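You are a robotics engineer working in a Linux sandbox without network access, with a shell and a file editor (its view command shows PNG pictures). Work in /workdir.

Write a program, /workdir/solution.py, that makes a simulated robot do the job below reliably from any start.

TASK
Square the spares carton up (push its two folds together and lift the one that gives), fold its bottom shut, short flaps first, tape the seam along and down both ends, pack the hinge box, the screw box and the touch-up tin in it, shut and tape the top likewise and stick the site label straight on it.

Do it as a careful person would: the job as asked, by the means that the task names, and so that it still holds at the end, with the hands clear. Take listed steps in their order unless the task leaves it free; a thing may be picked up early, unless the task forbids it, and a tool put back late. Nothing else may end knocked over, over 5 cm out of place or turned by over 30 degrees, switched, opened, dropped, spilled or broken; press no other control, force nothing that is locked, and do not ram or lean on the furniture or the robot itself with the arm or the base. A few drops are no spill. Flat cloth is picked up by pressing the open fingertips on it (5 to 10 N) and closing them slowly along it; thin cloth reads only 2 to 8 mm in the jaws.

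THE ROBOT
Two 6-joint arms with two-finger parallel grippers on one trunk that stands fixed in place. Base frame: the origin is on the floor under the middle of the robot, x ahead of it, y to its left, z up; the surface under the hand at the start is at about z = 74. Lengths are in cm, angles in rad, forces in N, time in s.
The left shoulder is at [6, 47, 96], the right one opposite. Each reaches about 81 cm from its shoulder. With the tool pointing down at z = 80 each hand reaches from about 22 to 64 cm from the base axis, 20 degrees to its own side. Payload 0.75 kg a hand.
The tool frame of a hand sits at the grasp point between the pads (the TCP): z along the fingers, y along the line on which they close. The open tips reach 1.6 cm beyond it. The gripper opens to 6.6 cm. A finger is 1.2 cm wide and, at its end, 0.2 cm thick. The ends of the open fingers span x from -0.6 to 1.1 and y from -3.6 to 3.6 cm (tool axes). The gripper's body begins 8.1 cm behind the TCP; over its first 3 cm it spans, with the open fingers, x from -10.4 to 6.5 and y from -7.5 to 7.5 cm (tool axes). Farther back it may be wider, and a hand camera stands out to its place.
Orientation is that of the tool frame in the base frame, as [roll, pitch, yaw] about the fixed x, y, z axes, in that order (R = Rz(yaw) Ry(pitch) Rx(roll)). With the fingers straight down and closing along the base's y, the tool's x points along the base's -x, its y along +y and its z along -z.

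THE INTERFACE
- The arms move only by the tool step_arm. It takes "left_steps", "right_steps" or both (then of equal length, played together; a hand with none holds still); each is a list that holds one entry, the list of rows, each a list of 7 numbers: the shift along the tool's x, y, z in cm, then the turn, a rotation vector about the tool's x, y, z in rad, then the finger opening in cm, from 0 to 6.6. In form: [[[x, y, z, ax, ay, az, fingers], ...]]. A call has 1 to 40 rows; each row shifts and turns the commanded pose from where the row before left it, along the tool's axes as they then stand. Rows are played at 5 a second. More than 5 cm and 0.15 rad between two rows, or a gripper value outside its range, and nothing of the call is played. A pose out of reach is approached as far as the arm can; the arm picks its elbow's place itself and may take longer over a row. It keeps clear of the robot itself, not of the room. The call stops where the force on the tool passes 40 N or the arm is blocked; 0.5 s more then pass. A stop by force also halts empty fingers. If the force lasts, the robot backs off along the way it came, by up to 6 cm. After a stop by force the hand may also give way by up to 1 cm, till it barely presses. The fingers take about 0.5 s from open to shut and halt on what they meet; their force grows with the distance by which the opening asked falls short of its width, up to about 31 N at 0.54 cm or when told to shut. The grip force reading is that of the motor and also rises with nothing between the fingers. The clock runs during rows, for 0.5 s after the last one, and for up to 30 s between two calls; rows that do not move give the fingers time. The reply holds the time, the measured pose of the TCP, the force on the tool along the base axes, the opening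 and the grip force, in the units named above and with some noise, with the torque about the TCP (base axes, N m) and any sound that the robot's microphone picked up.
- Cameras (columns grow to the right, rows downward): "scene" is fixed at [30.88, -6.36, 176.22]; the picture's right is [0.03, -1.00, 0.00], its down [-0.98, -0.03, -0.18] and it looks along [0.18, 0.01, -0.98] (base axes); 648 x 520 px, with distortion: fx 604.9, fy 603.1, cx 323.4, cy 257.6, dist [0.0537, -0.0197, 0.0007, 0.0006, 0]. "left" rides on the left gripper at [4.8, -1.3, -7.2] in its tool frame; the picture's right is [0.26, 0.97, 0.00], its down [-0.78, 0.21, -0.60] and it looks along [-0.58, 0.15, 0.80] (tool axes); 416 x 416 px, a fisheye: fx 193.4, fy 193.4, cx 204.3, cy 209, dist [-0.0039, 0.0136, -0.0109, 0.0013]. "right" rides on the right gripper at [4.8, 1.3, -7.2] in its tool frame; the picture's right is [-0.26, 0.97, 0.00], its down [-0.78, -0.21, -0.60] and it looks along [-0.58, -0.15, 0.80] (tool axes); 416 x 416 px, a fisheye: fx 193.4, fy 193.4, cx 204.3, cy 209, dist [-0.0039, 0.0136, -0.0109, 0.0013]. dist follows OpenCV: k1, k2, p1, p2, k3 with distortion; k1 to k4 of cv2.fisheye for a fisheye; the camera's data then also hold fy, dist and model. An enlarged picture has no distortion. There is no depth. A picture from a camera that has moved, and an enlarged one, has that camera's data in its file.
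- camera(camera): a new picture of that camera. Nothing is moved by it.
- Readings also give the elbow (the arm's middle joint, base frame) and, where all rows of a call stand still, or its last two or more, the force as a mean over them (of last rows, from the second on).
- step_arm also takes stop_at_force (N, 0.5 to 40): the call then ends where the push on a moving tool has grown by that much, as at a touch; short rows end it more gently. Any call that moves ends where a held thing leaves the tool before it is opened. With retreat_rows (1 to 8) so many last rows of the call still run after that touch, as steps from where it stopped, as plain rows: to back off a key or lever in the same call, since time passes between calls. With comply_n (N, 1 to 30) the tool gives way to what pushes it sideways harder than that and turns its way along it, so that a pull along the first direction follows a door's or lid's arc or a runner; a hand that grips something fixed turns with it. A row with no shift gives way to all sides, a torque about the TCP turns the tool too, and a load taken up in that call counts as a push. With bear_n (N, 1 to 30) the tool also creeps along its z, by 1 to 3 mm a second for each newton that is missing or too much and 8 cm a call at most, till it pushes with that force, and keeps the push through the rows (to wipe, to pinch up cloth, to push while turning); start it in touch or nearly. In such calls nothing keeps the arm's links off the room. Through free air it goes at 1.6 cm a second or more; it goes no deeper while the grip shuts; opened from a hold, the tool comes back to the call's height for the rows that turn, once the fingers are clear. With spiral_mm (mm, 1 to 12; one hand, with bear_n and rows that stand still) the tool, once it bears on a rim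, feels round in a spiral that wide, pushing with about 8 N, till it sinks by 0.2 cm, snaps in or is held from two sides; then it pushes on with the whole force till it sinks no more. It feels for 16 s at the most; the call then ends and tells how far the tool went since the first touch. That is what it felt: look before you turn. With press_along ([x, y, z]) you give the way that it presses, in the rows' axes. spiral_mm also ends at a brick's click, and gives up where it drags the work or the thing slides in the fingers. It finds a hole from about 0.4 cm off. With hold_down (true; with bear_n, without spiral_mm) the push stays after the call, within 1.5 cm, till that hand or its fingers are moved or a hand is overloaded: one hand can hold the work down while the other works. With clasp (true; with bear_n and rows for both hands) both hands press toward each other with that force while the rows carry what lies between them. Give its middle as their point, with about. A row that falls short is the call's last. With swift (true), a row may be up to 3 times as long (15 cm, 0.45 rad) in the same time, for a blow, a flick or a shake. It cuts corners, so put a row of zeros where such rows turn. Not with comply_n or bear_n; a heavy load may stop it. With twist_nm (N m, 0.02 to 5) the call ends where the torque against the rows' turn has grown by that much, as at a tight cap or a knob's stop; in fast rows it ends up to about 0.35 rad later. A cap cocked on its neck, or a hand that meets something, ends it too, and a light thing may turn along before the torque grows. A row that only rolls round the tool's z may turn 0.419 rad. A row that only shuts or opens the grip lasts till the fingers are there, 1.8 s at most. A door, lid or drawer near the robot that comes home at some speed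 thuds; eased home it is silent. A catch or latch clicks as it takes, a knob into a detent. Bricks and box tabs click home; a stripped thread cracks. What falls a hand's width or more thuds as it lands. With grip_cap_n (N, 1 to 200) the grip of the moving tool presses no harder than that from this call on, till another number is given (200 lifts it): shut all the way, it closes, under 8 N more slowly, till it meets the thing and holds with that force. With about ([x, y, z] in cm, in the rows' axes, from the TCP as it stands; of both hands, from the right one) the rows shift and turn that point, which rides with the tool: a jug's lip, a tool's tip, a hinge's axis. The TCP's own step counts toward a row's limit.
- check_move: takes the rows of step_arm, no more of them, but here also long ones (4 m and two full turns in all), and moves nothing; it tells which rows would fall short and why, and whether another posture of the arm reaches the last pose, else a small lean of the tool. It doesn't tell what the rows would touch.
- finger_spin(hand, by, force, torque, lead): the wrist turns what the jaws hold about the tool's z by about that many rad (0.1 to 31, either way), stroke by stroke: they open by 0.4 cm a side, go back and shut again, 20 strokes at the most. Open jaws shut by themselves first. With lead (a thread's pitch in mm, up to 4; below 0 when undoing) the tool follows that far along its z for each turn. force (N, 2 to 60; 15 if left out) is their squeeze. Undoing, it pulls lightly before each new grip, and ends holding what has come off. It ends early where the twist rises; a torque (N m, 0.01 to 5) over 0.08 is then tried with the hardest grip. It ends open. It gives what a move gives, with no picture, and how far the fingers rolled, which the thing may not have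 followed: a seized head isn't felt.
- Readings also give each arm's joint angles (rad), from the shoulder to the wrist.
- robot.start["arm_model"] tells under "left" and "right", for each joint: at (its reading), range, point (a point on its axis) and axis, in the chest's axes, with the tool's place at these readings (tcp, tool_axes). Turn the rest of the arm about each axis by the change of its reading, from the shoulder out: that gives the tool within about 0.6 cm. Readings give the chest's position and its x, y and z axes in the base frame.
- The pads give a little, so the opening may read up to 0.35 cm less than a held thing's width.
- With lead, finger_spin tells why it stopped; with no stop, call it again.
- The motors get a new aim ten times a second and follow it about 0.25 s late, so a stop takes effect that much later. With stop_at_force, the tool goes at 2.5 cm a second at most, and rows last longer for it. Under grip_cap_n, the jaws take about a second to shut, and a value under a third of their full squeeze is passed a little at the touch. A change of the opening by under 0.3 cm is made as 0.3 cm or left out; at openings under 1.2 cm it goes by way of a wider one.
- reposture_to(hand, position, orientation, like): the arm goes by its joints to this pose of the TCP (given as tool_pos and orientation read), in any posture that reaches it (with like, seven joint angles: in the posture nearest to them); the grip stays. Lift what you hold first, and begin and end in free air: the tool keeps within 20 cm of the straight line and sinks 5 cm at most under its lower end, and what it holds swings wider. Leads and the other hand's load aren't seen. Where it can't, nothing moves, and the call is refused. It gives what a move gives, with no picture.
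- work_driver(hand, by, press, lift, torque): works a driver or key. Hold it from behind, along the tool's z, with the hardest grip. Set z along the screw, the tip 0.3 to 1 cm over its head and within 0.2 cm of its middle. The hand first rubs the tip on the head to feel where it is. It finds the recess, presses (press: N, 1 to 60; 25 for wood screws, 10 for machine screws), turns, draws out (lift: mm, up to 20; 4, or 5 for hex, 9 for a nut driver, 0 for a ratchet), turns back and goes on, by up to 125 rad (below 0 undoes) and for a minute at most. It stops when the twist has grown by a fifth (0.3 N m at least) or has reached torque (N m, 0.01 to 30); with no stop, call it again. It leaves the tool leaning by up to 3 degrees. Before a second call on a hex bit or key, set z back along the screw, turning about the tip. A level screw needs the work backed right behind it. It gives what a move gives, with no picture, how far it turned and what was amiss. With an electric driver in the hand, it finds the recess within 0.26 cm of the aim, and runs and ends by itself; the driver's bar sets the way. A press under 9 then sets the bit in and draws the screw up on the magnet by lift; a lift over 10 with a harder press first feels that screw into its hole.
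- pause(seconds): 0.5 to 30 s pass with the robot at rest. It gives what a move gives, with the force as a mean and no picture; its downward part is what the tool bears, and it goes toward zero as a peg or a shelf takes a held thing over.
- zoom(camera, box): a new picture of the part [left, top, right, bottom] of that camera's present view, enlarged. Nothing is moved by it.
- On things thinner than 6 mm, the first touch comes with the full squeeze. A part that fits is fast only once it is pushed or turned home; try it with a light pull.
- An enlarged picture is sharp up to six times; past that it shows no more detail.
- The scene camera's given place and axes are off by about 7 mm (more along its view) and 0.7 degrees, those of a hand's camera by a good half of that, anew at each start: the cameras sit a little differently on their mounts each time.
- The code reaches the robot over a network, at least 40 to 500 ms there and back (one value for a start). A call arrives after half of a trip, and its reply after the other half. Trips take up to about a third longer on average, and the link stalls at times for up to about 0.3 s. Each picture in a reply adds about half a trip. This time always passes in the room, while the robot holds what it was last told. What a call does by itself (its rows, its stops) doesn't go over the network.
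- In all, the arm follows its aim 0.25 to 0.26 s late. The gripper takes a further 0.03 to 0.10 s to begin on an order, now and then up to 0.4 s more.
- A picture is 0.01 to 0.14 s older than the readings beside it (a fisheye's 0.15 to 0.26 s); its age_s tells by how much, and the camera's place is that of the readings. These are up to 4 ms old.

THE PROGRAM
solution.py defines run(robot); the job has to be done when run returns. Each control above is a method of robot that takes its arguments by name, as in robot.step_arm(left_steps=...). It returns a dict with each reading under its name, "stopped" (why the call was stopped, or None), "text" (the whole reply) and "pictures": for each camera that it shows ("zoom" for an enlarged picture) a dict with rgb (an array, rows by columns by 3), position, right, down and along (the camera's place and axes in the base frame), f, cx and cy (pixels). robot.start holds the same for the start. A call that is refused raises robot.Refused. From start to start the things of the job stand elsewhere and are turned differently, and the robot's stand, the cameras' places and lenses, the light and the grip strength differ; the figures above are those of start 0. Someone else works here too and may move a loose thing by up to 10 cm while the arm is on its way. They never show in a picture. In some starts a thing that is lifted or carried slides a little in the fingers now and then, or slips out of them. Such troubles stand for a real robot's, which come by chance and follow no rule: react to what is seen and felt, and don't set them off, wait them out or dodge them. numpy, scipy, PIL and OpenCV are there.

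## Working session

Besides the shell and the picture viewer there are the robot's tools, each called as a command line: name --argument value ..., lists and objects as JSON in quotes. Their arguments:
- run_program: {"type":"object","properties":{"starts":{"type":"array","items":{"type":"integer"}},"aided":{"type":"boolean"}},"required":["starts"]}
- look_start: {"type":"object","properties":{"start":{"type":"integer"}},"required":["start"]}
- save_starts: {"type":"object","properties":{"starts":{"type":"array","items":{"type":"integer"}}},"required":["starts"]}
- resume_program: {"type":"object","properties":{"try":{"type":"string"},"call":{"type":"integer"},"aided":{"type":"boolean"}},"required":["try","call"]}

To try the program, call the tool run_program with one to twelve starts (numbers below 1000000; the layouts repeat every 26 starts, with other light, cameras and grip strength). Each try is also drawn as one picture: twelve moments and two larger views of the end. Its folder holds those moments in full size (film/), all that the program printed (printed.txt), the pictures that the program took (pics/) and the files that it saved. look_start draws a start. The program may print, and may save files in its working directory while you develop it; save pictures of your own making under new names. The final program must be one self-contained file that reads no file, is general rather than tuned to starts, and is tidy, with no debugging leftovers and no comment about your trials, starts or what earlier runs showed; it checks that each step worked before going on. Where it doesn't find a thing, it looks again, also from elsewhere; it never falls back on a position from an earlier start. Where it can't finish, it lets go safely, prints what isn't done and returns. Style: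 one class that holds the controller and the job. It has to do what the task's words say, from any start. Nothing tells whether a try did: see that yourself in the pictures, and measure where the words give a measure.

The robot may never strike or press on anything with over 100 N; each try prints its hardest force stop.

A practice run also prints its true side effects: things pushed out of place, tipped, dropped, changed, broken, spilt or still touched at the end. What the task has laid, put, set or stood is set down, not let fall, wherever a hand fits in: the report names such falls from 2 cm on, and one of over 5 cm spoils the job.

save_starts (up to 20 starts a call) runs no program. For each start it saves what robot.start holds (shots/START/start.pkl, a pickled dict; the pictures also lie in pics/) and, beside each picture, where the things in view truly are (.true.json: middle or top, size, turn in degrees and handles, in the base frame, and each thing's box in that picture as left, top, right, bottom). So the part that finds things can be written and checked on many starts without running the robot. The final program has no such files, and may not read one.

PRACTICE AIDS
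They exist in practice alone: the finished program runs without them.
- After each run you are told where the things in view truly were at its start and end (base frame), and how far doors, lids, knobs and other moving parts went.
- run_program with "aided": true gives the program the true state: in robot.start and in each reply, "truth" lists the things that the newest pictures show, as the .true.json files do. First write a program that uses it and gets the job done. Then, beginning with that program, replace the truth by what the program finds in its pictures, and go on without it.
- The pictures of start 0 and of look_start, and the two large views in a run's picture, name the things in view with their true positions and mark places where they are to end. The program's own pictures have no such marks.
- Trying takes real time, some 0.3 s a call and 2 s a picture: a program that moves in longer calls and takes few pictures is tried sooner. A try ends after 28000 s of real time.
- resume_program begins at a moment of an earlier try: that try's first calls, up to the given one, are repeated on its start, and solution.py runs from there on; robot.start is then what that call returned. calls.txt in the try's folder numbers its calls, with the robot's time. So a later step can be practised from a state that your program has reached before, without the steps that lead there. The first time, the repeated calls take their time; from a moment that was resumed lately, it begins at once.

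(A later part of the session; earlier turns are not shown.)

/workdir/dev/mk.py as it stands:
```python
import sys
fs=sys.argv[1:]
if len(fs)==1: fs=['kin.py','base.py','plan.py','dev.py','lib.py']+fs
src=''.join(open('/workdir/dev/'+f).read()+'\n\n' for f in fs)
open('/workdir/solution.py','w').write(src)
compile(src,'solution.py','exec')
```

```bash
cd /workdir/src; cat 45_planning.py 50_seeing.py 55_finding.py
```

```text
    # ------------------------------------------------------------ planning

    def trace(self, script):
        """Follows a script on paper: the postures for its free steps, what each pose has to spare (cm) and the balls that it sweeps."""
        postures, spares, swept = {}, [], []
        for hand in HANDS:
            runs, jaw, load = [], self.jaw[hand], self.load[hand]
            for number, step in enumerate(script):
                jaw, poses = step.get('jaws', {}).get(hand, jaw), step.get(hand, [])
                for T in [poses] if isinstance(poses, np.ndarray) else poses:
                    load = step.get('load', load)
                    if step.get('free') or not runs:
                        runs.append((number, []))
                    runs[-1][1].append((inv(footing(hand, self.errors[hand])) @ T, jaw, load))
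            for number, run in runs:
                qs, spare = self.chain(hand, [T for T, _, _ in run], 0)
                if min(spare) < 1:
                    qs, spare = max((qs, spare), self.chain(hand, [T for T, _, _ in run], 1), key=lambda option: np.minimum(option[1], 1).sum())
                postures[number] = qs[0]
                spares += [min(room, strength(hand, q, load['weight'])) for room, q, (_, _, load) in zip(spare, qs, run)]
                swept += [self.balls(hand, q, jaw, load) for q, (_, jaw, load) in zip(qs, run)]
        for points in (step['passes'] for step in script if 'passes' in step):
            swept.append(np.column_stack([points, np.zeros(len(points))]))
        return postures, spares, swept

    def chain(self, hand, poses, flipped):
        qs, spare = [ik(hand, poses[0], flipped)[0]], []
        for T in poses:
            q, reach = ik_near(hand, T, qs[-1])
            qs.append(q)
            spare.append(min(reach + 0.3, 25 * self.room(hand, q), np.interp(-q[4] if flipped else q[4], (-2, 0.08, 0.27, 2), (-40, 0.6, 2, 40))))
        return qs[1:], spare

    def margins(self, script, names):
        """All that a script has to spare: in reach, from these obstacles and on the table's top."""
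        _, spares, swept = self.trace(script)
        starts, balls = np.cumsum([0] + [len(b) for b in swept[:-1]]), np.vstack(swept)
        clear = np.min([gaps(balls, self.obstacles[name]) for name in names if name in self.obstacles], axis=0)
        support = [step['rests'][:, 0].min() - self.edges[0] + 3.5 for step in script if 'rests' in step]
        return np.r_[spares, np.minimum.reduceat(clear, starts), support]

    def arrange(self, script, usual):
        """The values (x, y, yaw, ...) near the usual ones that leave the script most room."""
        def values(x):
            return np.array(usual) + (x - 10) * np.array([2, 2, 4, 2, 2, 2])[:len(x)]

        def shortfalls(x):
            return np.r_[np.maximum(0, 2 - self.margins(script(values(x)), FIXED)) ** 1.5, 0.1 * (x - 10)]
        results = []
        for first in ((0, 0), (-2, -2), (0, -3), (-1, 2), (0, 4)):
            results.append(least_squares(shortfalls, 10 + np.pad(first, (0, len(usual) - 2)), diff_step=0.003, x_scale=0.1,
                                         xtol=0.003, ftol=0.02, max_nfev=12))
            if results[-1].fun.max() < 2.5:
                break
        return values(min(results, key=lambda result: result.cost).x)

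    def choose(self, script, options, names):
        """The first of the options that leaves the script room enough, else the one that leaves most; and that room."""
        best = (None, -99)
        for option in options:
            best = max(best, (option, self.margins(script(*option), names).min()), key=lambda pair: pair[1])
            if best[1] > 0.8:
                break
        return best

    def play(self, script, first=0, last=None):
        """Carries out a script, or this part of it."""
        postures, spares, _ = self.trace(script)
        if min(spares, default=1) < 0.6:
            raise RuntimeError('the work is out of reach')
        shifts, self.heard = dict.fromkeys(HANDS, 0 * Z), []
        for number, step in list(enumerate(script))[first:last]:
            hand = 'left' if 'left' in step else 'right'
            self.load[hand] = step.get('load', self.load[hand])
            if step.get('free'):
                self.travel(hand, postures[number], step.get('jaws', {}).get(hand))
            else:
                self.move(**{key: [shifted(T, shifts[key]) for T in np.reshape(value, (-1, 4, 4))] if key in HANDS else value
                             for key, value in step.items() if key not in REMARKS})
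            self.settle(*step.get('settle', ()))
            for hand in step.get('feel', ()):
                shifts[hand] = (self.tool(hand) - self.aim(hand))[2, 3] * Z
                if shifts[hand][2] > 0.4:
                    raise RuntimeError(f'the {hand} hand did not come down to the table')
            if any(not 0.05 < self.width(hand) < 0.9 for hand in step.get('holding', ())):
                raise RuntimeError('a flap is not in the jaws')
            if step.get('sound') == 'rip':
                shifts['right'] = self.coax(script[number - 1], step, shifts['right'])
            elif step.get('sound') and step['sound'] not in self.heard:
                raise RuntimeError('the tape did not ' + step['sound'])

    def coax(self, before, step, shift):
        """Till the tape is heard to take, rolls over the last stretch again, harder and farther to each side; gives the shift that it took."""
        T, force = step['right'], step['push']['right']
        start = before['right'] if 'sound' in before else T
        across, first = (T @ inv(self.grip_on_gun))[:3, 2], shift
        for gain, aside in ((1.25, 0), (1.25, 1.1), (1.25, -1.1), (1.5, 0), (1.4, 2.2), (1.4, -2.2)):
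            if 'rip' in self.heard:
                break
            old, shift = shift, first + aside * across
            way = [shifted(T, old), shifted(start, shift - 0.5 * unit(force)), shifted(start, shift), shifted(blend(start, T, 1.2), shift)]
            self.move(right=way, push={'right': np.outer((0, 0, gain, gain), force)}, speed=5)
        if 'rip' not in self.heard:
            raise RuntimeError('the tape does not take')
        self.heard = []
        return shift

    # ------------------------------------------------------------ looking

    def view(self, camera, picture):
        """A picture with what is needed to measure in it."""
        if camera not in self.grey:
            self.grey[camera] = table_grey(picture)
        arms = [self.balls(h, self.joints(h), self.width(h)) for h in HANDS if h != camera]
        if camera in HANDS:
            arms.append(carried(self.tool(camera), finger_balls(self.width(camera)) * [1, 1, 1, 1.35]))
        view = {'camera': camera, 'picture': picture, 'maps': colour_maps(picture, self.grey[camera]),
                'arms': np.vstack(arms), 'mount': camera_pose(picture)}
        if camera in HANDS:
            view.update(motors=self.motors(camera), mount=inv(self.reading(camera)) @ view['mount'])
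        return view

    def look(self, camera):
        self.latest = self.view(camera, self.call('camera', camera=camera)['pictures'][camera])
        return self.latest

    def eye(self, view, error=None):
        """Where the camera of a view truly was."""
        camera = view['camera']
        error = self.errors[camera] if error is None else error
        T = view['mount'] @ offset(error[-6:])
        return footing(camera, error) @ fk(camera, view['motors'] + error[:6]) @ T if camera in HANDS else T

    def overhead(self, views, points, colours):
        """The colours' maps at these points, blended from all views, and the weight that each view has at each point."""
        sums, weights = dict.fromkeys(colours, 0), []
        for view in views:
            eye = self.eye(view)
            pixels, way = project(view['picture'], eye, points), eye[:3, 3] - points
            weight = sample(view['maps']['known'], pixels) * ramp(way[..., 2] / norm(way), 0.55, 0.9) * (way @ eye[:3, 2] < 0)
            weights.append(weight * ~hidden(eye[:3, 3], points, view['arms']) * np.minimum(view['picture']['f'] / norm(way), 10))
            for c in colours:
                sums[c] = sums[c] + (sample(view['maps'][c], pixels).T * weights[-1].T).T
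        return {c: np.float32(sums[c].T / (sum(weights).T + 0.05)).T for c in colours}, np.array(weights)

    def table_edge(self, views, points, contrast):
        """The first row of these points on the table's plane at which the table ends in a straight line, or the view does."""
        maps, weights = self.overhead(views, points, ['rgb'])
        usable = (weights.sum(axis=0) > 1) & (np.abs(app(inv(placed(self.spots['flat'])), points) + 8.5 * Y) > (16, 23, 1)).any(axis=-1)
        change = np.ma.masked_array(maps['rgb'][4:] - maps['rgb'][:-4], np.dstack([~(usable[4:] & usable[:-4])] * 3))
        strength = norm(np.ma.median(change, axis=1).filled(1))
        return points[3 + np.argmax(np.r_[strength, 1] > contrast), 0]

    def match(self, views, name, spot, reach, turns):
        """The best match of a thing within reach (cm) of a spot and at these turns from it: its score, up to 1, and its spot."""
        parts = shape(name, spot)
        height = max(p[1][2, 3] for p in parts)
        radius = max(norm(p[1][:2, 3] - spot[:2]) + norm(p[2]) for p in parts) + 2
        step = max(0.3, radius / 50)
        inner, outer = (np.arange(-int(r / step), int(r / step) + 1) * step for r in (radius, radius + reach))
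        maps, weights = self.overhead(views, grid(spot[0] + outer, spot[1] + outer, height), {p[0] for p in parts} - {'any'})
        unseen = np.float32(0.35 * ramp(weights.sum(axis=0), 0.5, 0))
        origin = np.average([self.eye(view)[:3, 3] for view in views], axis=0, weights=weights.sum(axis=(1, 2)) + 1e-9)
        best = (-1, spot)
        for turn in turns:
            turned = np.r_[spot[:2], spot[2] + turn, spot[3:]]
            seen, score = cast(origin, grid(spot[0] + inner, spot[1] + inner, height), shape(name, turned)), 0
            for colour, values in maps.items():
                inside = seen == colour
                around = (cv2.blur(np.float32(inside), (9, 9)) > 0.1) & ~inside & (seen != 'any')
                template = np.float32(inside / max(1, inside.sum()) - around / max(1, around.sum()))
                score = score + cv2.matchTemplate(values + unseen, template, cv2.TM_CCORR) / len(maps)
            where = np.array(np.unravel_index(score.argmax(), score.shape))
            if score.max() > best[0]:
                best = (float(score.max()), np.r_[turned[:2] + (where - (len(score) - 1) / 2) * step, turned[2:]])
        return best

    def fit(self, views, spots, reaches, calibrate=False):
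        """Moves the things (and the cameras' and joints' errors) till their outlines lie on those in the views.

        Gives the spots, and for each thing the share of its outline that was found there.
        """
        state = {name: np.array(spot, float) for name, spot in spots.items()}
        prior = {name: (spot.copy(), SPOT_SPREAD[:len(spot)]) for name, spot in state.items()}
        for camera in {view['camera'] for view in views} if calibrate else ():
            state[camera] = self.errors[camera].copy()
            prior[camera] = (0, ERROR_SPREAD[camera in HANDS])
        ends = np.cumsum([0] + [len(x) for x in state.values()])
        columns = {key: slice(a, b) for key, a, b in zip(state, ends, ends[1:])}
        for reach in reaches:
            bodies = {name: [shape(name, state[name] + d) for d in nudges(prior[name][1])] for name in spots}
            slopes, misses, noise, names, sought = [], [], [], [], dict.fromkeys(spots, 0)
            for view in views:
                camera, picture = view['camera'], view['picture']
                eyes = [self.eye(view, state[camera] + d) for d in nudges(prior[camera][1])] if calibrate else [self.eye(view)]
                for name, body in bodies.items():
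                    index, local, found, normal, count = outline(view, eyes[0], body[0], reach)
                    sought[name] += count
                    if len(index) < 4:
                        continue
                    points = [placed_points(parts, index, local) for parts in body]
                    slope = np.zeros((len(index), ends[-1]))
                    for key, pairs in ((name, [(eyes[0], p) for p in points]), (camera, [(e, points[0]) for e in eyes])):
                        miss = np.column_stack([((project(picture, *pair) - found) * normal).sum(axis=1) for pair in pairs])
                        if key in columns:
                            slope[:, columns[key]] = (miss[:, 1:] - miss[:, :1]) / NUDGE
                    pixel = norm(points[0] - eyes[0][:3, 3]) / picture['f']
                    slopes.append(slope), misses.append(miss[:, 0]), noise.append(np.hypot(0.4, max(0.06, reach / 5) / pixel))
                    names += [name] * len(index)
            if not names:
                return spots, dict.fromkeys(spots, 0.0)
            noise = np.concatenate(noise)
            slope, miss = np.vstack(slopes) / noise[:, None], np.concatenate(misses) / noise
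            drift, step = np.concatenate([(state[key] - prior[key][0]) / prior[key][1] for key in state]), np.zeros(ends[-1])
            for _ in range(8):
                weighted = slope.T / (1 + (miss + slope @ step) ** 2) / 6
                step = -np.linalg.solve(weighted @ slope + np.eye(ends[-1]), weighted @ miss + drift)
            for key in state:
                state[key] += step[columns[key]] * prior[key][1]
        for camera in state.keys() - spots.keys():
            if camera in HANDS:
                self.q[camera] = self.q[camera] + (state[camera] - self.errors[camera])[:6]
            self.errors[camera] = state[camera]
        close = np.array(names)[np.abs(miss + slope @ step) < 2]
        return {name: state[name] for name in spots}, {name: (close == name).sum() / max(sought[name], 12) for name in spots}

    # ------------------------------------------------------------ finding the things

    def note(self, name, spot):
        self.spots[name] = np.array(spot, float)
        self.obstacles['carton' if name in CARTON else name] = bulk(name, spot)
        if name in CARTON:
            self.state = name

    def find(self, name, views, reach=12, search=False):
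        """Looks for a thing where it was last seen, then within reach (cm) of there; tells whether it was found."""
        def fitted(guess):
            spots, shares = self.fit(views, {name: guess}, (2, 1.2, 0.7, 0.4, 0.3))
            return shares[name], spots[name]
        share, spot = (0, None) if search else fitted(self.spots[name])
        if share < 0.8:
            guess = self.match(views, name, self.spots[name], reach, TURNS.get(name, range(-24, 25, 6)))[1]
            share, spot = max((share, spot), fitted(guess), key=lambda result: result[0])
        if share > 0.4:
            self.note(name, spot)
        return share > 0.4

    def withdraw(self, *hands):
        for hand in hands or HANDS:
            self.travel(hand, REST, speed=25)

    def view_from_above(self, hand, place):
        """A picture of a place on the table, by a hand's camera."""
        way = np.r_[place[:2], 104] - shoulder(hand)
        heading, distance = math.degrees(math.atan2(way[1], way[0])), np.clip(norm(way), 25, 46)
        R = Rz(heading) @ DOWN @ Ry(10 - min(norm(way) - distance, 30))
        self.travel(hand, pose(shoulder(hand) + distance * unit(way) + 8 * Z * ('carton' in self.obstacles), R))
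        return self.look(hand)

    def locate(self, name, guess=None, reach=12):
        """Finds a thing with the scene camera or, failing that, with a hand's camera as well."""
        if guess is not None:
            self.note(name, guess)
        views = [self.look('scene')]
        if not self.find(name, views, reach):
            hand = 'left' if self.spots[name][1] > -20 else 'right'
            self.withdraw(hand)
            if not self.find(name, [self.look('scene'), self.view_from_above(hand, self.spots[name])], 2 * reach):
                raise RuntimeError(f'the {name} {"carton " * (name in CARTON)}is not to be seen')
        return self.spots[name]

    def confirm(self, colour, points, complaint):
        """Makes sure that the scene camera shows this colour at most of those points that it can see."""
        maps, weights = self.overhead([self.latest], np.array([points]), [colour])
        if weights.any() and np.average(maps[colour], weights=weights[0]) < 0.35:
            raise RuntimeError(complaint)

    def approach(self, name, script, camera='scene'):
        """Plays a script's first, free steps, following the thing if it has been moved meanwhile; gives the script as it then stands."""
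        for _ in range(4):
            before, steps = self.spots[name], script()
            hands = [hand for step in steps[:2] for hand in HANDS if step.get('free') and hand in step]
            self.play(steps, 0, len(hands))
            if self.find(name, [self.look(camera)]) and change(self.spots[name], before) < 1.5:
                self.note(name, before if camera == 'scene' else self.spots[name])
                return script()
            self.withdraw(*hands)
            if change(self.locate(name, before), before) < 1:
                self.play(script(), 0, len(hands))
                return script()
        raise RuntimeError('the work does not keep still')

    def sights(self, hand, target):
        """Postures, as unlike as can be, from which a hand's camera sees the target."""
        found, random = [], np.random.default_rng(0)
        heading, other = math.degrees(math.atan2(*(target - shoulder(hand))[1::-1])), self.balls(OTHER[hand], self.q[OTHER[hand]])
        for _ in range(600):
            wrist = shoulder(hand) + Rz(heading + random.uniform(-35, 35)) @ [random.uniform(28, 56), 0, random.uniform(4, 30)]
            R = axes(target - wrist, -Rz(heading)[:, 0]) @ Rz(random.uniform(-100, 100)) @ Ry(random.uniform(-5, 30)) @ Rx(random.uniform(-25, 25))
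            q, spare = ik(hand, pose(wrist + HAND * R[:, 2], R))
            if spare > 2 and self.room(hand, q) > 0.3 and q[4] > 0.4:
                balls = self.balls(hand, q)
                if min(gap(balls, obstacle) for obstacle in self.obstacles.values()) > 3 and gap_between(balls, other) > 5:
                    found.append(q)
        chosen = [self.q[hand]]
        for _ in range(9):
            chosen.append(max(found, key=lambda q: norm((q - np.array(chosen)) * [2, 2, 2, 1, 1.5, 0.7]).min()))
        for i in range(1, 9):
            chosen[i:] = sorted(chosen[i:], key=lambda q: np.abs(q - chosen[i - 1]).max())
        return chosen[1:]

    def survey(self):
        """Looks at the bench from many sides, to find all things and how far the joints and cameras are off."""
        self.obstacles['unknown'] = block(pose([60, 0, 78]), [200, 200, 12]) + block(pose([80, -15, 90]), [40, 80, 26])
        self.spots = {name: np.array(middle, float) for name, (middle, _) in SEARCH.items()}
        self.withdraw()
        views = [self.look('scene')]
        if not self.find('flat', views, SEARCH['flat'][1], True):
            self.locate('flat')
        first = self.spots['flat']
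        for hand in HANDS:
            for q in self.sights(hand, app(placed(first), [0, -8.5, 1])):
                self.travel(hand, q, speed=25)
                views.append(self.look(hand))
            for x, y in ((42, 22), (50, 32)) if hand == 'left' else ((48, -52),):
                self.travel(hand, pose([x, y, 100], DOWN @ Ry(10)), speed=25)
                views.append(self.look(hand))
            self.withdraw(hand)
        if norm((self.locate('flat') - first) * [1, 1, 0.3]) > 0.5:
            raise RuntimeError('the carton was moved during the survey')
        spots, shares = self.fit(views, {'flat': first}, (5, 4, 3, 2, 1.2, 0.7, 0.4), calibrate=True)
        if shares['flat'] < 0.3:
            raise RuntimeError('the views do not agree')
        self.note('flat', spots['flat'])
        for name in ('label', 'gun', *GOODS):
            if not self.find(name, views, SEARCH[name][1], True):
                self.locate(name, reach=SEARCH[name][1])
        things = {name: self.spots[name] for name in ('flat', 'label', 'gun', *GOODS)}
        for name, spot in self.fit(views, things, (0.7, 0.4, 0.3), calibrate=True)[0].items():
            self.note(name, spot)
        self.note('leaflet', self.match(views, 'leaflet', self.spots['leaflet'], SEARCH['leaflet'][1], TURNS['leaflet'])[1])
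        front = self.table_edge(views, grid(np.arange(39, 19, -0.25), np.arange(-60, 30, 0.5), TABLE), 0.07)[0]
        left = self.table_edge(views, grid(np.arange(front + 2, 72, 0.5), np.arange(24, 50, 0.25), TABLE).swapaxes(0, 1), 0.2)[1]
        self.edges = (front, left)
        del self.obstacles['unknown']
```

```bash
cd /workdir/src; cat 60_job.py 90_run.py
```

```text
    # ------------------------------------------------------------ making room

    def plan(self):
        """Chooses where on this bench each part of the work is done."""
        def shutting(state, spot):
            rim, later = placed(spot, RIM[state]), placed(spot + DRIFT, RIM[state])
            standing = dict(rests=hull(placed(spot), 0, 0), passes=hull(placed(spot), 18, 0))
            return tucking(rim, RESTING[state]) + closing(later) + taping(state, spot + DRIFT, gun_grip(), 123, 24) + [standing] + (labelling(later) if state == 'upright' else [])

        def starting(state, spot):
            return creasing(state, np.r_[spot[:3], 90]) + carrying(state, spot, at['shut', state], 1.2)

        def filling(spot):
            return packing('hinge box', spot)[:3] + packing('screw box', spot)[:3]
        at = self.stations
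        for name, script, usual in (
                (('shut', 'inverted'), lambda spot: shutting('inverted', spot), (42, -11, 160)),
                (('shut', 'upright'), lambda spot: shutting('upright', spot), (44, -10, 158)),
                ('square', squaring, (44.5, np.clip(self.spots['flat'][1], -14, -6), 0)),
                (('crease', 'inverted'), lambda v: standing_up(np.r_[at['square'], 76], v[3:], v[:3])[4:] + starting('inverted', v), (39, -2, 90, 38, -2, 1)),
                ('flip', lambda spot: sliding(at['shut', 'inverted'], spot) + flipping(spot, spot), (40, -10, 180)),
                (('crease', 'upright'), lambda spot: carrying('upright', at['flip'], spot, 1.2) + filling(spot) + starting('upright', spot), (40, -2, 90))):
            at[name] = self.arrange(script, usual)
            self.reserve(script(at[name]))

    def reserve(self, script):
        """Adds what a script sweeps near the table to the zone that is kept free of the goods."""
        balls = np.vstack([self.zone, *self.trace(script)[2]])
        self.zone = balls[balls[:, 2] - balls[:, 3] < TABLE + 7]

    def make_room(self):
        """Sets aside the goods that lie in the way of the work."""
        def crowding():
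            return [name for name in GOODS if name in self.obstacles and gap(self.zone, self.obstacles[name]) < 1.5]
        for _ in range(6):
            if not crowding():
                return
            name = max(crowding(), key=lambda name: min(1, self.best_hold(name, False)[1]))
            self.park(name, self.pick(name, False))
        raise RuntimeError('the goods are still in the way')

    def free_spot(self, name, hold):
        """A free spot, not far off, for the thing in the left hand."""
        def worth(spot):
            outline = app(placed(spot), ring)
            balls = np.column_stack([outline, np.zeros(len(outline))])
            room = min(outline[:, 0].min() - self.edges[0], self.edges[1] - outline[:, 1].max(), gap(self.zone, bulk(name, spot)) - 1.5,
                       *(gap(balls, self.obstacles[other]) - 2 for other in ('label', 'carton', *GOODS) if other in self.obstacles))
            return min(room, 2.5) - 0.02 * norm((spot - self.spots[name])[:2])
        ring = np.array(list(itertools.product((-0.5, 0, 0.5), (-0.5, 0.5), [0.5]))) * GOODS[name]
        spots = [np.array(spot) for spot in itertools.product(np.arange(self.edges[0] + 4, 62, 2), np.arange(self.edges[1] - 4.5, 12, -2), (0, 90))]
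        options = [(spot + [0, 0, turn],) for spot in sorted(spots, key=worth, reverse=True)[:15] for turn in (0, 180)]
        return self.choose(lambda spot: parking(name, spot, hold), options, self.obstacles.keys() - {'table'})[0][0]

    def best_hold(self, name, to_pack):
        """The hold on one of the goods and the way to lift it that keep clear of all else, and the room that they leave."""
        spot, length = self.spots[name], GOODS[name][0]
        away = -2.5 * Rz(self.spots['label'][2])[:, 0]
        turns = range(0, 360, 30) if name == 'tin' else (0, 180)
        turns = sorted(turns, key=lambda turn: abs(wrap(spot[2] + turn + 20)))
        alongs = np.array((0.5, 0.1, 1) if to_pack else (0, 1, -1)) * 0.35 * (length - 5)
        pitches = [PITCH] if to_pack else [0, PITCH, 35]
        options = [(goods_hold(along, turn, pitch), draw) for draw in (0 * away, away) for along in alongs for pitch in pitches for turn in turns]
        return self.choose(lambda hold, draw: taking(name, spot, hold, draw), options, self.obstacles.keys() - {'table', name})

    def pick(self, name, to_pack):
        """Takes one of the goods with the left hand; gives the hand's pose in the thing's frame."""
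        script = self.approach(name, lambda: taking(name, self.spots[name], *self.best_hold(name, to_pack)[0]), 'left')
        self.play(script, int(apart(script[0]['left'], self.aim('left'))[1] < 0.3), 3)
        self.check_width(name)
        hold = inv(placed(self.spots[name])) @ self.tool('left')
        del self.obstacles[name]
        self.in_hand, self.load['left'] = (name, hold), goods_load(name, hold)
        self.play(script[3:])
        return hold

    def check_width(self, name):
        if abs(self.width('left') - GOODS[name][1] + 0.1) > 0.45:
            raise RuntimeError(f'the {name} is not in the jaws')

    def put(self, name, script):
        try:
            self.play(script, 0, 3)
            self.check_width(name)
        except RuntimeError:
            if self.tool('left')[2, 3] < script[0]['left'][2, 3] - 2:
                self.move(left=script[0]['left'], speed=8)
            raise
        self.in_hand = None
        self.play(script, 3)

    def park(self, name, hold):
        spot = self.free_spot(name, hold)
        self.put(name, parking(name, spot, hold))
        self.note(name, spot)
        self.find(name, [self.look('left')], 5)

    # ------------------------------------------------------------ making up the carton

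    def bring_flat(self):
        """Brings the flat carton to where both hands can square it."""
        def script():
            spot = self.spots['flat']
            style = self.choose(lambda *style: shifting(spot, station, *style), itertools.product((20, 35, 8), (1, -1)), FIXED)[0]
            goal[:], steps = station, shifting(spot, station, *style)
            if min(self.trace(steps)[1]) < 0.8 or self.margins(steps, ('label', 'gun')).min() < -1.4:
                goal[:] = np.r_[self.arrange(lambda place: shifting(np.r_[place, spot[2]], station, *style), station[:2]), spot[2]]
                steps = dragging(spot, goal)
            return steps
        station, goal = self.stations['square'], np.zeros(3)
        enough = min(1, self.margins(squaring(station), FIXED).min() - 0.7)
        for _ in range(6):
            spot = self.locate('flat')
            if self.margins(squaring(spot), FIXED).min() > enough or change(spot, station) < 1:
                return
            self.reserve(script())
            self.make_room()
            steps = self.approach('flat', script)
            self.play(steps, 1 + ('free' in steps[1]))
            self.note('flat', goal)
            self.withdraw()
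        raise RuntimeError('the flat carton does not follow the hands')

    def square_up(self):
        def span():
            return norm(app(self.tool('left'), [0.6, 0, 1.6]) - app(self.tool('right'), [0.6, 0, 1.6]))
        for height, force in ((0.9, 16), (1.0, 18), (0.78, 20), (0.9, 22), (1.1, 18), (0.7, 22)):
            self.bring_flat()
            self.reserve(squaring(self.spots['flat']))
            self.make_room()
            self.play(self.approach('flat', lambda: squeezing(self.spots['flat'], height, force)), 2)
            spot, shut = self.spots['flat'], span()
            if shut > 39.5:
                self.play(levering(spot))
                if span() < shut - 0.9:
                    break
                self.play(lowering(spot), 0, 1)
            self.play(lowering(spot), 1)
            self.withdraw()
        else:
            raise RuntimeError('the flat carton does not give')
        self.play(raising(spot))
        if self.review('lying', np.r_[spot, 76])[3] < 55:
            raise RuntimeError('the carton did not stay open')

    def review(self, state, spot):
        """Takes the hands away and finds the carton, which should now be in this state at this spot."""
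        self.note(state, spot)
        self.withdraw()
        return self.locate(state)

    def stand_up(self):
        def script():
            return standing_up(self.spots['lying'], turn, station)
        station = self.stations['crease', 'inverted']
        if self.state == 'lying':
            turn = self.arrange(lambda turn: standing_up(self.spots['lying'], turn, station)[4:], station[3:])
            self.play(self.approach('lying', script), 2)
            self.review('inverted', np.r_[station[:3], 90, 0, 0, 0, 0])

    def carry(self, purpose):
        """Brings the open carton to its station for this purpose."""
        state, station = self.state, self.stations[purpose, self.state]
        for tolerance in (1, 1.3, 2):
            if change(self.spots[state], station) < tolerance:
                return
            self.play(self.approach(state, lambda: carrying(state, self.spots[state], station, 1.2)), 2)
            self.review(state, np.r_[station[:3], self.spots[state][3:]])
        raise RuntimeError('the carton does not stay where it is put')

    def fold_shorts(self):
        state = self.state
        self.carry('crease')
        self.play(self.approach(state, lambda: creasing(state, self.spots[state])), 2)
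        spot = self.review(state, np.r_[self.spots[state][:4], [RESTING[state]] * 2, self.spots[state][6:]])
        points = [app(flap(placed(spot, RIM[state]), i, RESTING[state]), [along, 0, 4]) for i in (0, 1) for along in (-3, 0, 3)]
        self.confirm('lit card', points, 'the short flaps did not stay down')

    def fold_longs(self):
        """Folds the long flaps over the short ones; the left hand goes on holding them."""
        state = self.state
        if self.spots[state][7] < 20:
            self.carry('shut')
            self.play(self.approach(state, lambda: tucking(placed(self.spots[state], RIM[state]), RESTING[state])), 2)
            if self.locate(state, np.r_[self.spots[state][:4], 82, 82, 0, 30])[7] < 20:
                raise RuntimeError('the first long flap did not go over the short ones')
        spot = self.spots[state]
        self.note(state, np.r_[spot[:6], 25, 40])
        self.play(closing(placed(spot, RIM[state])))
        spot = self.locate(state, np.r_[spot[:3], [90] * 5])
        self.confirm('lit card', app(placed(spot, RIM[state]), [(0, y, 0) for y in (-2, -1, 1, 2)]), 'the long flaps are not shut')

    def turn_over(self):
        def turned():
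            return np.r_[self.spots['inverted'][0], station[1:]]
        station = self.stations['flip']
        if self.state == 'inverted':
            if change(self.spots['inverted'], turned()) > 2:
                self.play(self.approach('inverted', lambda: sliding(self.spots['inverted'], turned())), 2)
                self.review('inverted', np.r_[turned(), [90] * 5])
            self.play(self.approach('inverted', lambda: flipping(self.spots['inverted'], station)), 2)
            self.review('upright', np.r_[station, 90, 0, 0, 0, 0])

    def pack(self, name):
        self.carry('crease')
        hold = self.pick(name, True)
        self.put(name, self.approach('upright', lambda: packing(name, self.spots['upright'], hold[2, 3])))

    # ------------------------------------------------------------ tape and label

    def take_gun(self):
        def script():
            options = itertools.product([self.spots['gun']], sorted(range(-15, 16, 5), key=abs), ROLLS)
            return fetching(*self.choose(fetching, options, ('plate', 'carton', 'leaflet'))[0])
        steps = self.approach('gun', script, 'right')
        self.play(steps, int(np.abs(self.trace(steps)[0][0] - self.q['right']).max() < 1), 3)
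        if not 1.6 < self.width('right') < 2.6:
            raise RuntimeError('the gun is not in the jaws')
        del self.obstacles['gun']
        self.grip_on_gun = gun_grip()
        self.play(steps, 3)

    def check_grip(self):
        """Sees how the gun now sits in the right hand."""
        views = [self.look('right'), self.look('scene')]
        T = gun_grip() @ inv(self.tool('right'))
        views[0]['arms'], views[1]['arms'] = np.zeros((0, 4)), carried(T, views[1]['arms'][:-len(GUN_BALLS) - 8])
        for view in views:
            view.update(mount=T @ self.eye(view), camera='known')
        spots, shares = max((self.fit(views, {'slip': (0, 0, swing)}, (1.2, 0.7, 0.4, 0.2, 0.15)) for swing in (-14, -6, 1, 8, 16, 28)),
                            key=lambda result: result[1]['slip'])
        if shares['slip'] < 0.3 or not 1.6 < self.width('right') < 2.6:
            raise RuntimeError('the gun has slipped')
        self.grip_on_gun = inv(slipped(spots['slip'])) @ gun_grip()
        self.load['right'] = gun_load(self.grip_on_gun)

    def lay_gun_down(self):
        options = [(self.spots['gun'], self.grip_on_gun, roll) for roll in (*ROLLS, 0)]
        self.play(returning(*self.choose(returning, options, ('plate', 'carton', 'leaflet'))[0]))
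        self.note('gun', self.spots['gun'])

    def tape(self):
        def script():
            def rolling(*style):
                return taping(self.state, self.spots[self.state], self.grip_on_gun, *style)
            styles = itertools.product(range(124, 111, -4), range(15, 31, 3), (0, 4, 8))
            return rolling(*self.choose(rolling, sorted(styles, key=lambda style: np.dot(style, (-1, 1, 2))), FIXED[:3])[0])
        self.take_gun()
        self.travel('right', self.trace(script())[0][0])
        self.check_grip()
        self.play(script())
        self.check_grip()
        self.lay_gun_down()

    def shut(self):
        self.fold_longs()
        self.attempt(self.tape, ['right'])
        rim = placed(self.review(self.state, self.spots[self.state]), RIM[self.state])
        self.confirm('tape', app(rim, [(along, 1, 0) for along in range(-11, 12)]), 'the tape is not on the seam')

    def stick_label(self):
        def script():
            return peeling(*self.choose(peeling, [(self.spots['label'], turn) for turn in (0, -15, 15, -30, 30, -45)], ('plate', 'carton'))[0])
        steps = self.approach('label', script)
        self.play(steps, 1, 4)
        if self.width('left') > 0.35:
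            raise RuntimeError('the jaws have caught the feeder')
        self.play(steps, 4)
        grip = np.eye(4)
        self.approach('upright', lambda: labelling(placed(self.spots['upright'], RIM['upright'])))
        rim = placed(self.spots['upright'], RIM['upright'])
        for _ in range(4):
            self.play(labelling(rim, grip), 1, 2)
            error = self.label_error('hanging label', LABEL_START)
            if change(error, (0, 0, 0)) < 0.5:
                break
            grip = inv(placed(error, 0)) @ grip
        self.play(labelling(rim, grip), 2)
        self.review('upright', self.spots['upright'])
        if change(self.label_error('stuck label', LABEL_START + 1.6 * X), (0, 0, 0)) > 2:
            print('The label is on the carton, but not straight.')

    def label_error(self, name, place):
        """How far the label's near edge is off this place on the lid, and how far it is turned against the seam."""
        carton, views = self.spots['upright'], [self.look('scene')]
        frame = placed(carton) @ pose(place)
        spots, shares = max((self.fit(views, {name: np.r_[frame[:2, 3], carton[2] + turn]}, (2, 1.2, 0.7, 0.4, 0.3)) for turn in (180, 165, 195, 150, 210)),
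                            key=lambda result: result[1][name])
        if shares[name] < 0.3:
            raise RuntimeError('the label is not over the carton')
        return np.r_[app(inv(frame), [*spots[name][:2], 0])[:2], wrap(spots[name][2] - carton[2] - 180)]

    # ------------------------------------------------------------ the whole job

    def let_go(self, hands):
        """Frees the hands from the work; what they carry is put down first."""
        self.relax(*hands)
        loaded = [hand for hand in hands if self.load[hand]['weight'] and self.width(hand) > 1.2]
        for hand in set(hands) - set(loaded):
            self.load[hand] = NO_LOAD
        self.move(jaws={hand: self.jaw[hand] if hand in loaded else np.clip(self.width(hand) + 1, 3, 6.6) for hand in hands}, wait=2)
        for hand in hands:
            with contextlib.suppress(RuntimeError):
                self.move(**{hand: shifted(back(self.aim(hand), 3), 3 * Z)}, speed=8)
            if hand == 'left' and hand in loaded:
                self.park(*self.in_hand)
            elif hand in loaded:
                with contextlib.suppress(RuntimeError):
                    self.check_grip()
                self.lay_gun_down()
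            self.withdraw(hand)

    def attempt(self, step, hands=HANDS, tries=4):
        """Does a step; after a mishap it frees these hands, looks where the carton is and starts the step anew."""
        for number in range(tries):
            try:
                if number:
                    self.let_go(hands)
                    if self.stations and hands == HANDS:
                        self.locate(self.state)
                return step()
            except RuntimeError as mishap:
                if number == tries - 1:
                    raise
                self.report(mishap)

    def report(self, mishap):
        print(f'Trying again, as {mishap}.')

    def work(self):
        steps = [('look the bench over', self.survey), ('plan the work', self.plan), ('make room', self.make_room),
                 ('square the carton up', self.square_up), ('stand it bottom up', self.stand_up),
                 ('fold the short bottom flaps', self.fold_shorts), ('shut and tape the bottom', self.shut), ('turn it over', self.turn_over),
                 *((f'pack the {name}', functools.partial(self.pack, name)) for name in GOODS),
                 ('fold the short top flaps', self.fold_shorts), ('shut and tape the top', self.shut), ('stick the label on', self.stick_label)]
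        for number, (_, step) in enumerate(steps):
            try:
                self.attempt(step)
            except RuntimeError as mishap:
                print(f'Stopping, as {mishap}. Not done: {", ".join(what for what, _ in steps[number:])}.')
                with contextlib.suppress(RuntimeError):
                    self.let_go(HANDS)
                return
        print('The carton is packed, taped and labelled.')


def run(robot):
    Packer(robot).work()
```

```bash
cd /workdir/src; for f in dev_overlay.py x_job.py dry.py fake.py mk.py pl.py st.sh dryall.sh ../last.sh; do echo "#### $f"; cat $f; done
```

```text
#### dev_overlay.py

# ================================================================ development overlay
import os, pickle, sys, time
np.set_printoptions(precision=2, suppress=True, linewidth=220)


def log(*a):
    with open('log.txt', 'a') as f:
        print(*a, file=f)


class Dev(Packer):
    TRACE = ()
    share = []

    def __init__(self, robot, state=None):
        self.calls, self.things, self.stage = 0, {}, ''
        if state:
            self.robot = robot
            self.__dict__.update(pickle.load(open(state, 'rb'))); self.errors['known'] = np.zeros(6); self.heard = []
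        else:
            super().__init__(robot)
            self.truths(robot.start)

    def save(self, name):
        d = {k: v for k, v in self.__dict__.items() if k not in ('robot', 'script')}
        d['now'] = {k: v for k, v in self.now.items() if k != 'pictures'}
        pickle.dump(d, open(name + '.pkl', 'wb'))
        log(f'== {name} call {self.calls} t {self.now["time"]:.0f}')

    def truths(self, r):
        for t in r.get('truth', []):
            self.things[t['name'].replace('spares carton ', '')] = dict(t, call=self.calls)

    def where(self):
        f, out = sys._getframe(2), []
        while f:
            if f.f_code.co_name not in ('call', 'move', 'travel', 'grip', 'relax', 'where', 'run', 'look', 'wrapped', 'play', 'withdraw', '<module>', '<lambda>') and 'solution' in f.f_code.co_filename:
                out.append(f'{f.f_code.co_name}:{f.f_lineno}')
            f = f.f_back
        return out[0] if out else ''

    def call(self, name, **k):
        self.calls += 1
        r = super().call(name, **k)
        self.truths(r)
        if name in ('camera', 'zoom'):
            for cam, p in r['pictures'].items():
                os.makedirs('dump', exist_ok=True)
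                pickle.dump(dict(pic=p, src=k['camera'], now={a: v for a, v in self.now.items() if a != 'pictures'}, things=self.things, errors=self.errors,
                                 grey=self.grey, spots=self.spots, where=self.where(), calls=self.calls), open(f'dump/{self.calls:04d}_{k["camera"]}.pkl', 'wb'))
        else:
            extra = [l for l in r['text'].split('\n') if l and not l.startswith(('left_', 'right_', 'time', 'chest', 'left joints', 'right joints', 'stops so far'))]
            if extra:
                log('  NOTE', self.calls, ' | '.join(extra)[:230])
        return r

    def play(self, script):
        self.script = script
        w = self.why(script)
        if w: log('  tight', self.where(), w)
        super().play(script)

    def why(b, script, lim=0.6):
        out = {}
        def put(k, v):
            if v < lim: out[k] = min(out.get(k, 9), round(float(v), 1))
        post, _, _ = b.trace(script)
        for h in HANDS:
            q = None; jaw = b.jaw[h]; load = b.load[h]
            for n, st in enumerate(script):
                jaw = st.get('jaws', {}).get(h, jaw); ps = st.get(h, [])
                for T in [ps] if isinstance(ps, np.ndarray) else ps:
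                    load = st.get('load', load); T = inv(footing(h, b.errors[h])) @ T
                    if st.get('free') or q is None:
                        q = post[n] if st.get('free') else b.q[h]; sg = np.sign(q[4])
                    q, r = ik_near(h, T, q); put(f'{h[0]}{n}reach', r + .3); put(f'{h[0]}{n}strength', strength(h, q, load['weight'])); m = q - b.errors[h][:6]; d = np.minimum(m - LIMITS[:, 0], LIMITS[:, 1] - m)
                    put(f'{h[0]}{n}j{d.argmin()+1}', 25 * d.min()); put(f'{h[0]}{n}sing', sg * 20 * q[4] - 3)
                    B = b.balls(h, q, jaw, load)
                    for o in FIXED:
                        if o in b.obstacles: g = gaps(B, b.obstacles[o]); put(f'{h[0]}{n}{o}#{g.argmin()}', g.min() + lim)
        for n, st in enumerate(script):
            if 'passes' in st:
                for o in (*FIXED, *GOODS):
                    if o in b.obstacles: put(f'c{n}{o}', gap(np.column_stack([st['passes'], 0 * st['passes'][:, 0]]), b.obstacles[o]) + lim)
            if 'rests' in st: put(f'rest{n}', st['rests'][:, 0].min() - b.edges[0] + 3.5 + lim)
        return ' '.join(f'{k}={v if k[-1] in "hg" or k[-2] == "j" else round(v - lim, 1)}' for k, v in out.items())

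    def move(self, left=None, right=None, **k):
        try:
            super().move(left, right, **k)
        finally:
            out = [f'[{self.calls}] {self.where()}']
            for h, g in zip(HANDS, (left, right)):
                if g is not None or h in (k.get('jaws') or {}) or h in (k.get('push') or {}):
                    M = self.tool(h)
                    out.append(f"{h[0].upper()} p{M[:3, 3].round(1)} e{(M[:3, 3] - self.aim(h)[:3, 3]).round(1)} F{np.round(self.now[h + '_force'])} w{self.width(h)}")
            if self.load['right']['weight'] > 3 and right is not None:
                st = 'upright' if 'upright' in self.spots else 'inverted'; K = inv(placed(self.spots[st], RIM[st]))
                G = K @ self.tool('right') @ inv(self.grip_on_gun)
                out.append(f"roller {app(G, ROLLER).round(1)} aim {app(K @ self.aim('right') @ inv(self.grip_on_gun), ROLLER).round(1)} s{math.degrees(math.atan2(-G[2, 0], -G[0, 0])):.0f}")
            log(*out)
        if self.where().split(':')[0] in self.TRACE:
            self.snap()

    def true_spot(self, name):
        T = self.things
        if name in RIM and 'inside' in T:
            t = T['inside']; f = 'bottom' if name == 'inverted' else 'top'
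            return np.array([*t['top'][:2], self.spots[name][2] + wrap(t['yaw'] - self.spots[name][2], 180), T['left wall']['now']]
                            + [T.get(f'{w} {f} flap', {}).get('now', np.nan) for w in ('left', 'right', 'front', 'back')])
        k, dy = {'flat': ('spares carton', 90), 'lying': ('spares carton', 90), 'hinge box': ('hinge box', 0), 'screw box': ('screw box', 90), 'tin': ('touch-up tin', 0),
                 'gun': ('red tape gun', 0), 'label': ('site label', 90)}.get(name, (None, 0))
        if k in T:
            return np.array([*T[k]['centre'][:2], wrap(T[k]['yaw'] + dy)] + ([T['left wall']['now']] if name == 'lying' else []), float)

    def fit(self, views, spots, reaches, calibrate=False):
        r = super().fit(views, spots, reaches, calibrate)
        if not isinstance(self.share, list): self.share = []
        self.share.append(r[1])
        return r

    def find(self, name, views, *a, **k):
        self.share = []
        ok = super().find(name, views, *a, **k); t = self.true_spot(name)
        log(f'  find {name} {"" if ok else "FAILED"} share {np.round([s[name] for s in self.share], 2)} {self.spots[name].round(1)} true {None if t is None else t.round(1)}')
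        return ok

    def stage_(self, name, *a):
        log(f'#### {name} {a} t={self.now["time"]:.0f} cpu={time.process_time():.0f}')
        getattr(self, name)(*a)
        self.angles(); self.save('_'.join([name, *[x.split()[0] for x in a if isinstance(x, str)]]))

    def snap(self, size=56):
        p = self.robot.start['pictures']['scene'] if 'scene0' not in self.__dict__ else self.scene0
        t = self.things['inside']['top']
        d = np.array([t[0], t[1], 86]) - p['position']; z = d @ p['along']
        u, v, r = p['cx'] + p['f'] * (d @ p['right']) / z, p['cy'] + p['f'] * (d @ p['down']) / z, size / 2 * p['f'] / z
        self.call('zoom', camera='scene', box=[int(b) for b in (max(0, u - r * 1.24), max(0, v - r), min(647, u + r * 1.24), min(519, v + r))])
        self.angles()

    def angles(self):
        ab = lambda n: ''.join(w[0] for w in n.split())
        new = {n: t for n, t in self.things.items() if t['call'] == self.calls}
        s = ' '.join(f"{ab(n)}={t['now']:.0f}" for n, t in sorted(new.items(), key=lambda x: x[0].split()[::-1]) if 'now' in t)
        for n, t in new.items():
            if n in ('spares carton', 'inside'):
                s += f" | {n[:6]} {t.get('centre', t.get('top'))} y{t.get('yaw')} t{t.get('tilt')}"
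        log('       T', s)


    def check_grip(self):
        self.share = []
        super().check_grip(); G = inv(self.grip_on_gun @ inv(gun_grip()))
        log('  slip', np.round([s['slip'] for s in self.share], 2), 'roller', app(G, ROLLER) - ROLLER, 'swing', round(math.degrees(math.atan2(G[0, 2], G[0, 0])), 1))
        if 'red tape gun' in self.things: self.gun_truth()

    def gun_truth(self):
        g = self.things['red tape gun']; G = inv(self.tool('right') @ inv(self.grip_on_gun))
        a, h = app(G, np.add(g['centre'], [.45, .45, 0])), app(G, np.add(g['handles'][0], [.45, .45, 0]))
        log(f"  gun in hand (age {self.calls - g['call']}): centre {(a - [0, 0, 2.9]).round(1)} handle {(h - [-9.3, -1.7, 2.9]).round(1)} pivot {math.degrees(math.atan2((h - a)[2], (a - h)[0])):.1f}")

    def peek(self, state):
        K = placed(self.spots[state], RIM[state])
        for hand, T in (('left', pose(app(K, [23, -3, 6]), Rz(-35) @ DOWN)), ('right', pose(app(K, [-23, 3, 5]), Ry(-35) @ Rz(150) @ DOWN))):
            try: self.travel(hand, T, 6.6); self.look(hand); self.withdraw(hand)
            except RuntimeError as e: log('peek', e)
#### x_job.py

STAGES = [('survey',), ('plan',), ('make_room',), ('square_up',), ('stand_up',), ('fold_shorts', 'inverted'), ('carry', 'inverted', 'shut'), ('fold_longs', 'inverted'),
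          ('tape', 'inverted'), ('turn_over',), ('carry', 'upright', 'crease'), ('pack', 'hinge box'), ('pack', 'screw box'), ('pack', 'tin'),
          ('fold_shorts', 'upright'), ('carry', 'upright', 'shut'), ('fold_longs', 'upright'), ('tape', 'upright'), ('stick_label',)]


REPLAN, PEEK = False, True


def run(robot):
    import traceback
    b = Dev(robot, STATE)
    if STATE and FIRST > 1 and REPLAN: b.plan(); log(b.stations)
    try:
        for name, *a in STAGES[FIRST:LAST]:
            if name == 'carry':
                log('#### carry', a); b.carry(a[0], b.stations[a[1], a[0]]); b.angles(); b.save('carry_' + '_'.join(a))
            else:
                b.stage_(name, *a)
            if name == 'plan': log(b.edges, b.stations)
            if name == 'tape' and PEEK: b.peek(*a)
    except Exception as e:
        log('FAILED', repr(e), [(t.name, t.lineno) for t in traceback.extract_tb(e.__traceback__)][1:])
        b.call('camera', camera='scene'); b.angles()


STATE, FIRST, LAST = '/workdir/runs/086_start26/tape_inverted.pkl', 9, 19
#### dry.py
"""Whole job on a stand-in robot with perception stubbed: python3 dry.py LAYOUTS (uses ../solution.py dev build)."""
import sys,os,pickle,time,traceback,numpy as np
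sys.path.insert(0,'/workdir/src'); import fake
LAY=pickle.load(open('/workdir/layouts.pkl','rb'))
src=compile(open('/workdir/solution.py').read(),'solution.py','exec')
for i in map(int,sys.argv[1:]):
    os.makedirs(f'/tmp/dry/{i}',exist_ok=True); os.chdir(f'/tmp/dry/{i}')
    if os.path.exists('log.txt'): os.remove('log.txt')
    G={'__name__':'solution'}; exec(src,G); Dev=G['Dev']; G['STIFFNESS']=G['STIFFNESS']*1e4; G['TRAIL_UP']=G['TRAIL_UP']*0; G['TRAIL_DOWN']=G['TRAIL_DOWN']*0
    class Dry(Dev):
        def survey(s):
            sp,(f,l)=LAY[i]
            if f>35 and i not in (12,13): f=20.7 if i in (16,19) else 24.5
            if i==1: l=48
            s.edges=(min(f,35),l)
            for n,v in sp.items(): s.note(n,v)
            s.withdraw()
        def check_grip(s): pass
        def look(s,c): return None
        def find(s,n,*a,**k): s.note(n,s.spots[n]); return True
        def call(s,name,**k):
            r=Dev.call(s,name,**k); s.heard+=['rip','snap']; return r
        def width(s,h):
            if s.jaw[h]>0: return s.jaw[h]
            f=sys._getframe(1)
            if f.f_code.co_name=='pick': return G['GOODS'][f.f_locals['name']][1]
            return 2.2 if f.f_code.co_name=='take_gun' else 0.25
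    if os.path.exists('/workdir/src/dry_extra.py'): exec(open('/workdir/src/dry_extra.py').read())
    G['Dev']=Dry; G['STATE'],G['FIRST'],G['LAST']=None,0,99
    f=fake.Fake(G,pickle.load(open(f'/workdir/shots/{i}/start.pkl','rb'))); t=time.time()
    G['run'](f)
    bad=[l.strip()[:230] for l in open('log.txt') if l.startswith(('FAILED','TROUBLE','  tight'))]
    print(i,round(f.t),'s cpu',round(time.time()-t),*['\n    '+x for x in bad],flush=True)
#### fake.py
"""Stand-in robot that follows every command exactly (reach check only)."""
import sys,os,runpy,pickle,re,json,glob,numpy as np
def load():
    os.makedirs('/tmp/dry',exist_ok=True); os.chdir('/tmp/dry')
    if os.path.exists('log.txt'): os.remove('log.txt')
    G={'__name__':'solution'}; exec(compile(open('/workdir/solution.py').read(),'solution.py','exec'),G); return G
def truth(i):
    out={}
    for f in glob.glob(f'/workdir/shots/{i}/pics/*.true.json'):
        d=json.load(open(f))
        for t in (d if isinstance(d,list) else d.get('things',d)): out[t['name']]=t
    return list(out.values())
class Fake:
    class Refused(Exception): pass
    def __init__(s,G,now,sent=None,truth=()):
        s.G=G; s.now=now; s.truth=list(truth); Rot=G['Rotation']
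        s.T=dict(sent) if sent else {h:G['pose'](now[h+'_tool_pos'],G['DOWN']) for h in G['HANDS']}
        s.q={h:np.delete(now[h+'_joint angles'],2) for h in s.T}; s.w={h:now[h+'_gripper_width'] for h in s.T}; s.t=0; s.start=s.reply(); s.low={}
    def reply(s):
        r=dict(s.now,stopped=None,text='',truth=s.truth,time=s.t); r.setdefault('pictures',{})
        for h,T in s.T.items():
            r[h+'_tool_pos']=T[:3,3]; r[h+'_orientation']=s.G['Rotation'].from_matrix(T[:3,:3]).as_euler('xyz'); r[h+'_joint angles']=np.insert(s.q[h],2,0); r[h+'_gripper_width']=s.w[h]
        return r
    def step_arm(s,**k):
        G=s.G; n=0
        for h in s.T:
            rows=k.get(h+'_steps',[[]])[0]; n=max(n,len(rows))
            for row in rows:
                s.T[h]=s.T[h]@G['pose'](row[:3],G['rotation'](row[3:6])); s.q[h],sp=G['ik_near'](h,s.T[h],s.q[h]); s.w[h]=row[6]
                L=G['LIMITS']; m=min((s.q[h]-L[:,0]).min(),(L[:,1]-s.q[h]).min())
                s.low[h]=np.minimum(s.low.get(h,[99,99,99]),[sp,m,abs(s.q[h][4])])
        s.t+=n/5+0.5
        return s.reply()
    def reposture_to(s,hand,position,orientation,like):
        s.T[hand]=s.G['pose'](position,s.G['Rotation'].from_euler('xyz',orientation).as_matrix()); s.q[hand]=np.delete(like,2); return s.reply()
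    def __getattr__(s,n): return lambda **k: dict(s.reply(),pictures={})
if __name__=='__main__':
    import time
    G=load()
    for i in map(int,sys.argv[1:]):
        f=Fake(G,pickle.load(open(f'/workdir/shots/{i}/start.pkl','rb')),truth=truth(i)); t=time.time()
        try: G['run'](f); print(i,'ok',round(f.t),'s, cpu',round(time.time()-t),f.low)
        except Exception as e:
            import traceback; print(i,'FAIL',[(t.name,t.lineno) for t in traceback.extract_tb(e.__traceback__)][1:],repr(e))
#### mk.py
"""mk.py [x_file]: no argument builds the final program; with one, the development build."""
import sys,glob,os
os.chdir(os.path.dirname(os.path.abspath(__file__)))
fs=sorted(glob.glob('[1-8]*.py'))+(['dev_overlay.py',sys.argv[1]] if len(sys.argv)>1 else ['90_run.py'])
src=''.join(open(f).read() for f in fs)
compile(src,'solution.py','exec'); open('/workdir/solution.py','w').write(src)
#### pl.py
exec(open('/workdir/src/vz.py').read())
LAY=pickle.load(open('/workdir/layouts.pkl','rb'))
def bench(i):
    b=Packer(R0(pickle.load(open(f'/workdir/shots/{i}/start.pkl','rb')))); sp,(f,l)=LAY[i]
    if f>35 and i not in (12,13): f=20.7 if i in (16,19) else 24.5
    if i==1: l=48
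    b.edges=(min(f,35),l); b.spots=dict(sp)
    for n,s in sp.items(): b.obstacles[n]=bulk(n,s)
    return b
def why(b,script,names=FIXED,lim=1.5):
    out={}
    def put(k,v):
        if v<lim: out[k]=min(out.get(k,9),round(float(v),1))
    post,_,_=b.trace(script)
    for h in HANDS:
        q=None; jaw=b.jaw[h]; load=b.load[h]
        for n,st in enumerate(script):
            jaw=st.get('jaws',{}).get(h,jaw); ps=st.get(h,[])
            for T in [ps] if isinstance(ps,np.ndarray) else ps:
                load=st.get('load',load); T=inv(footing(h,b.errors[h]))@T
                if st.get('free') or q is None:
                    q=post[n] if norm(b.place(h,post[n])[:3,3]-(footing(h,b.errors[h])@T)[:3,3])<2 else ik(h,T)[0]
                    sg=np.sign(q[4])
                q,r=ik_near(h,T,q); put(f'{h[0]}{n}reach',r+.3); put(f'{h[0]}{n}strength',strength(h,q,load['weight'])); m=q-b.errors[h][:6]; d=np.minimum(m-LIMITS[:,0],LIMITS[:,1]-m)
                put(f'{h[0]}{n}j{d.argmin()+1}',25*d.min()); put(f'{h[0]}{n}sing',sg*20*q[4]-3)
                B=b.balls(h,q,jaw,load)
                for o in names:
                    if o in b.obstacles: g=gaps(B,b.obstacles[o]); put(f'{h[0]}{n}{o}#{g.argmin()}',g.min())
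    for n,st in enumerate(script):
        if 'passes' in st:
            for o in names:
                if o in b.obstacles: put(f'c{n}{o}',gap(np.column_stack([st['passes'],0*st['passes'][:,0]]),b.obstacles[o]))
        if 'rests' in st: put(f'rest{n}',st['rests'][:,0].min()-b.edges[0]+3.5)
    return ' '.join(f'{k}={v}' for k,v in out.items())
#### st.sh
#!/bin/bash
# st.sh RUN_DIR|- STATE_NAME FIRST LAST : build the dev program resuming from a saved state
cd /workdir/src; s=None; [ "$1" != - ] && s="'/workdir/runs/$1/$2.pkl'" && grep "^== $2 " ../runs/$1/log.txt
sed -i "s|^STATE, FIRST, LAST = .*|STATE, FIRST, LAST = $s, $3, $4|" x_job.py; python3 mk.py x_job.py
#### dryall.sh
#!/bin/bash
cd /workdir/src; export OMP_NUM_THREADS=1; a=(); b=(); n=0
for i in ${@:-$(seq 0 25)}; do ((n++%2)) && b+=($i) || a+=($i); done
timeout 560 python3 dry.py ${a[@]} >/tmp/o1 2>&1 & timeout 560 python3 dry.py ${b[@]} >/tmp/o2 2>&1; wait; cat /tmp/o1 /tmp/o2 | cut -c1-${W:-220}
#### ../last.sh
#!/bin/bash
# usage: last.sh [cols scale first count] : log of newest run + montage /tmp/a.png
d=$(ls -dt /workdir/runs/* | head -1); echo $d
cut -c1-${W:-200} $d/log.txt | tail -${5:-60}; grep -A12 Traceback $d/printed.txt
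python3 /workdir/mont.py /tmp/a.png ${1:-4} ${2:-0.7} $(ls $d/pics/*.png | grep -v '/000_' | tail -n +${3:-1} | head -${4:-12})
```

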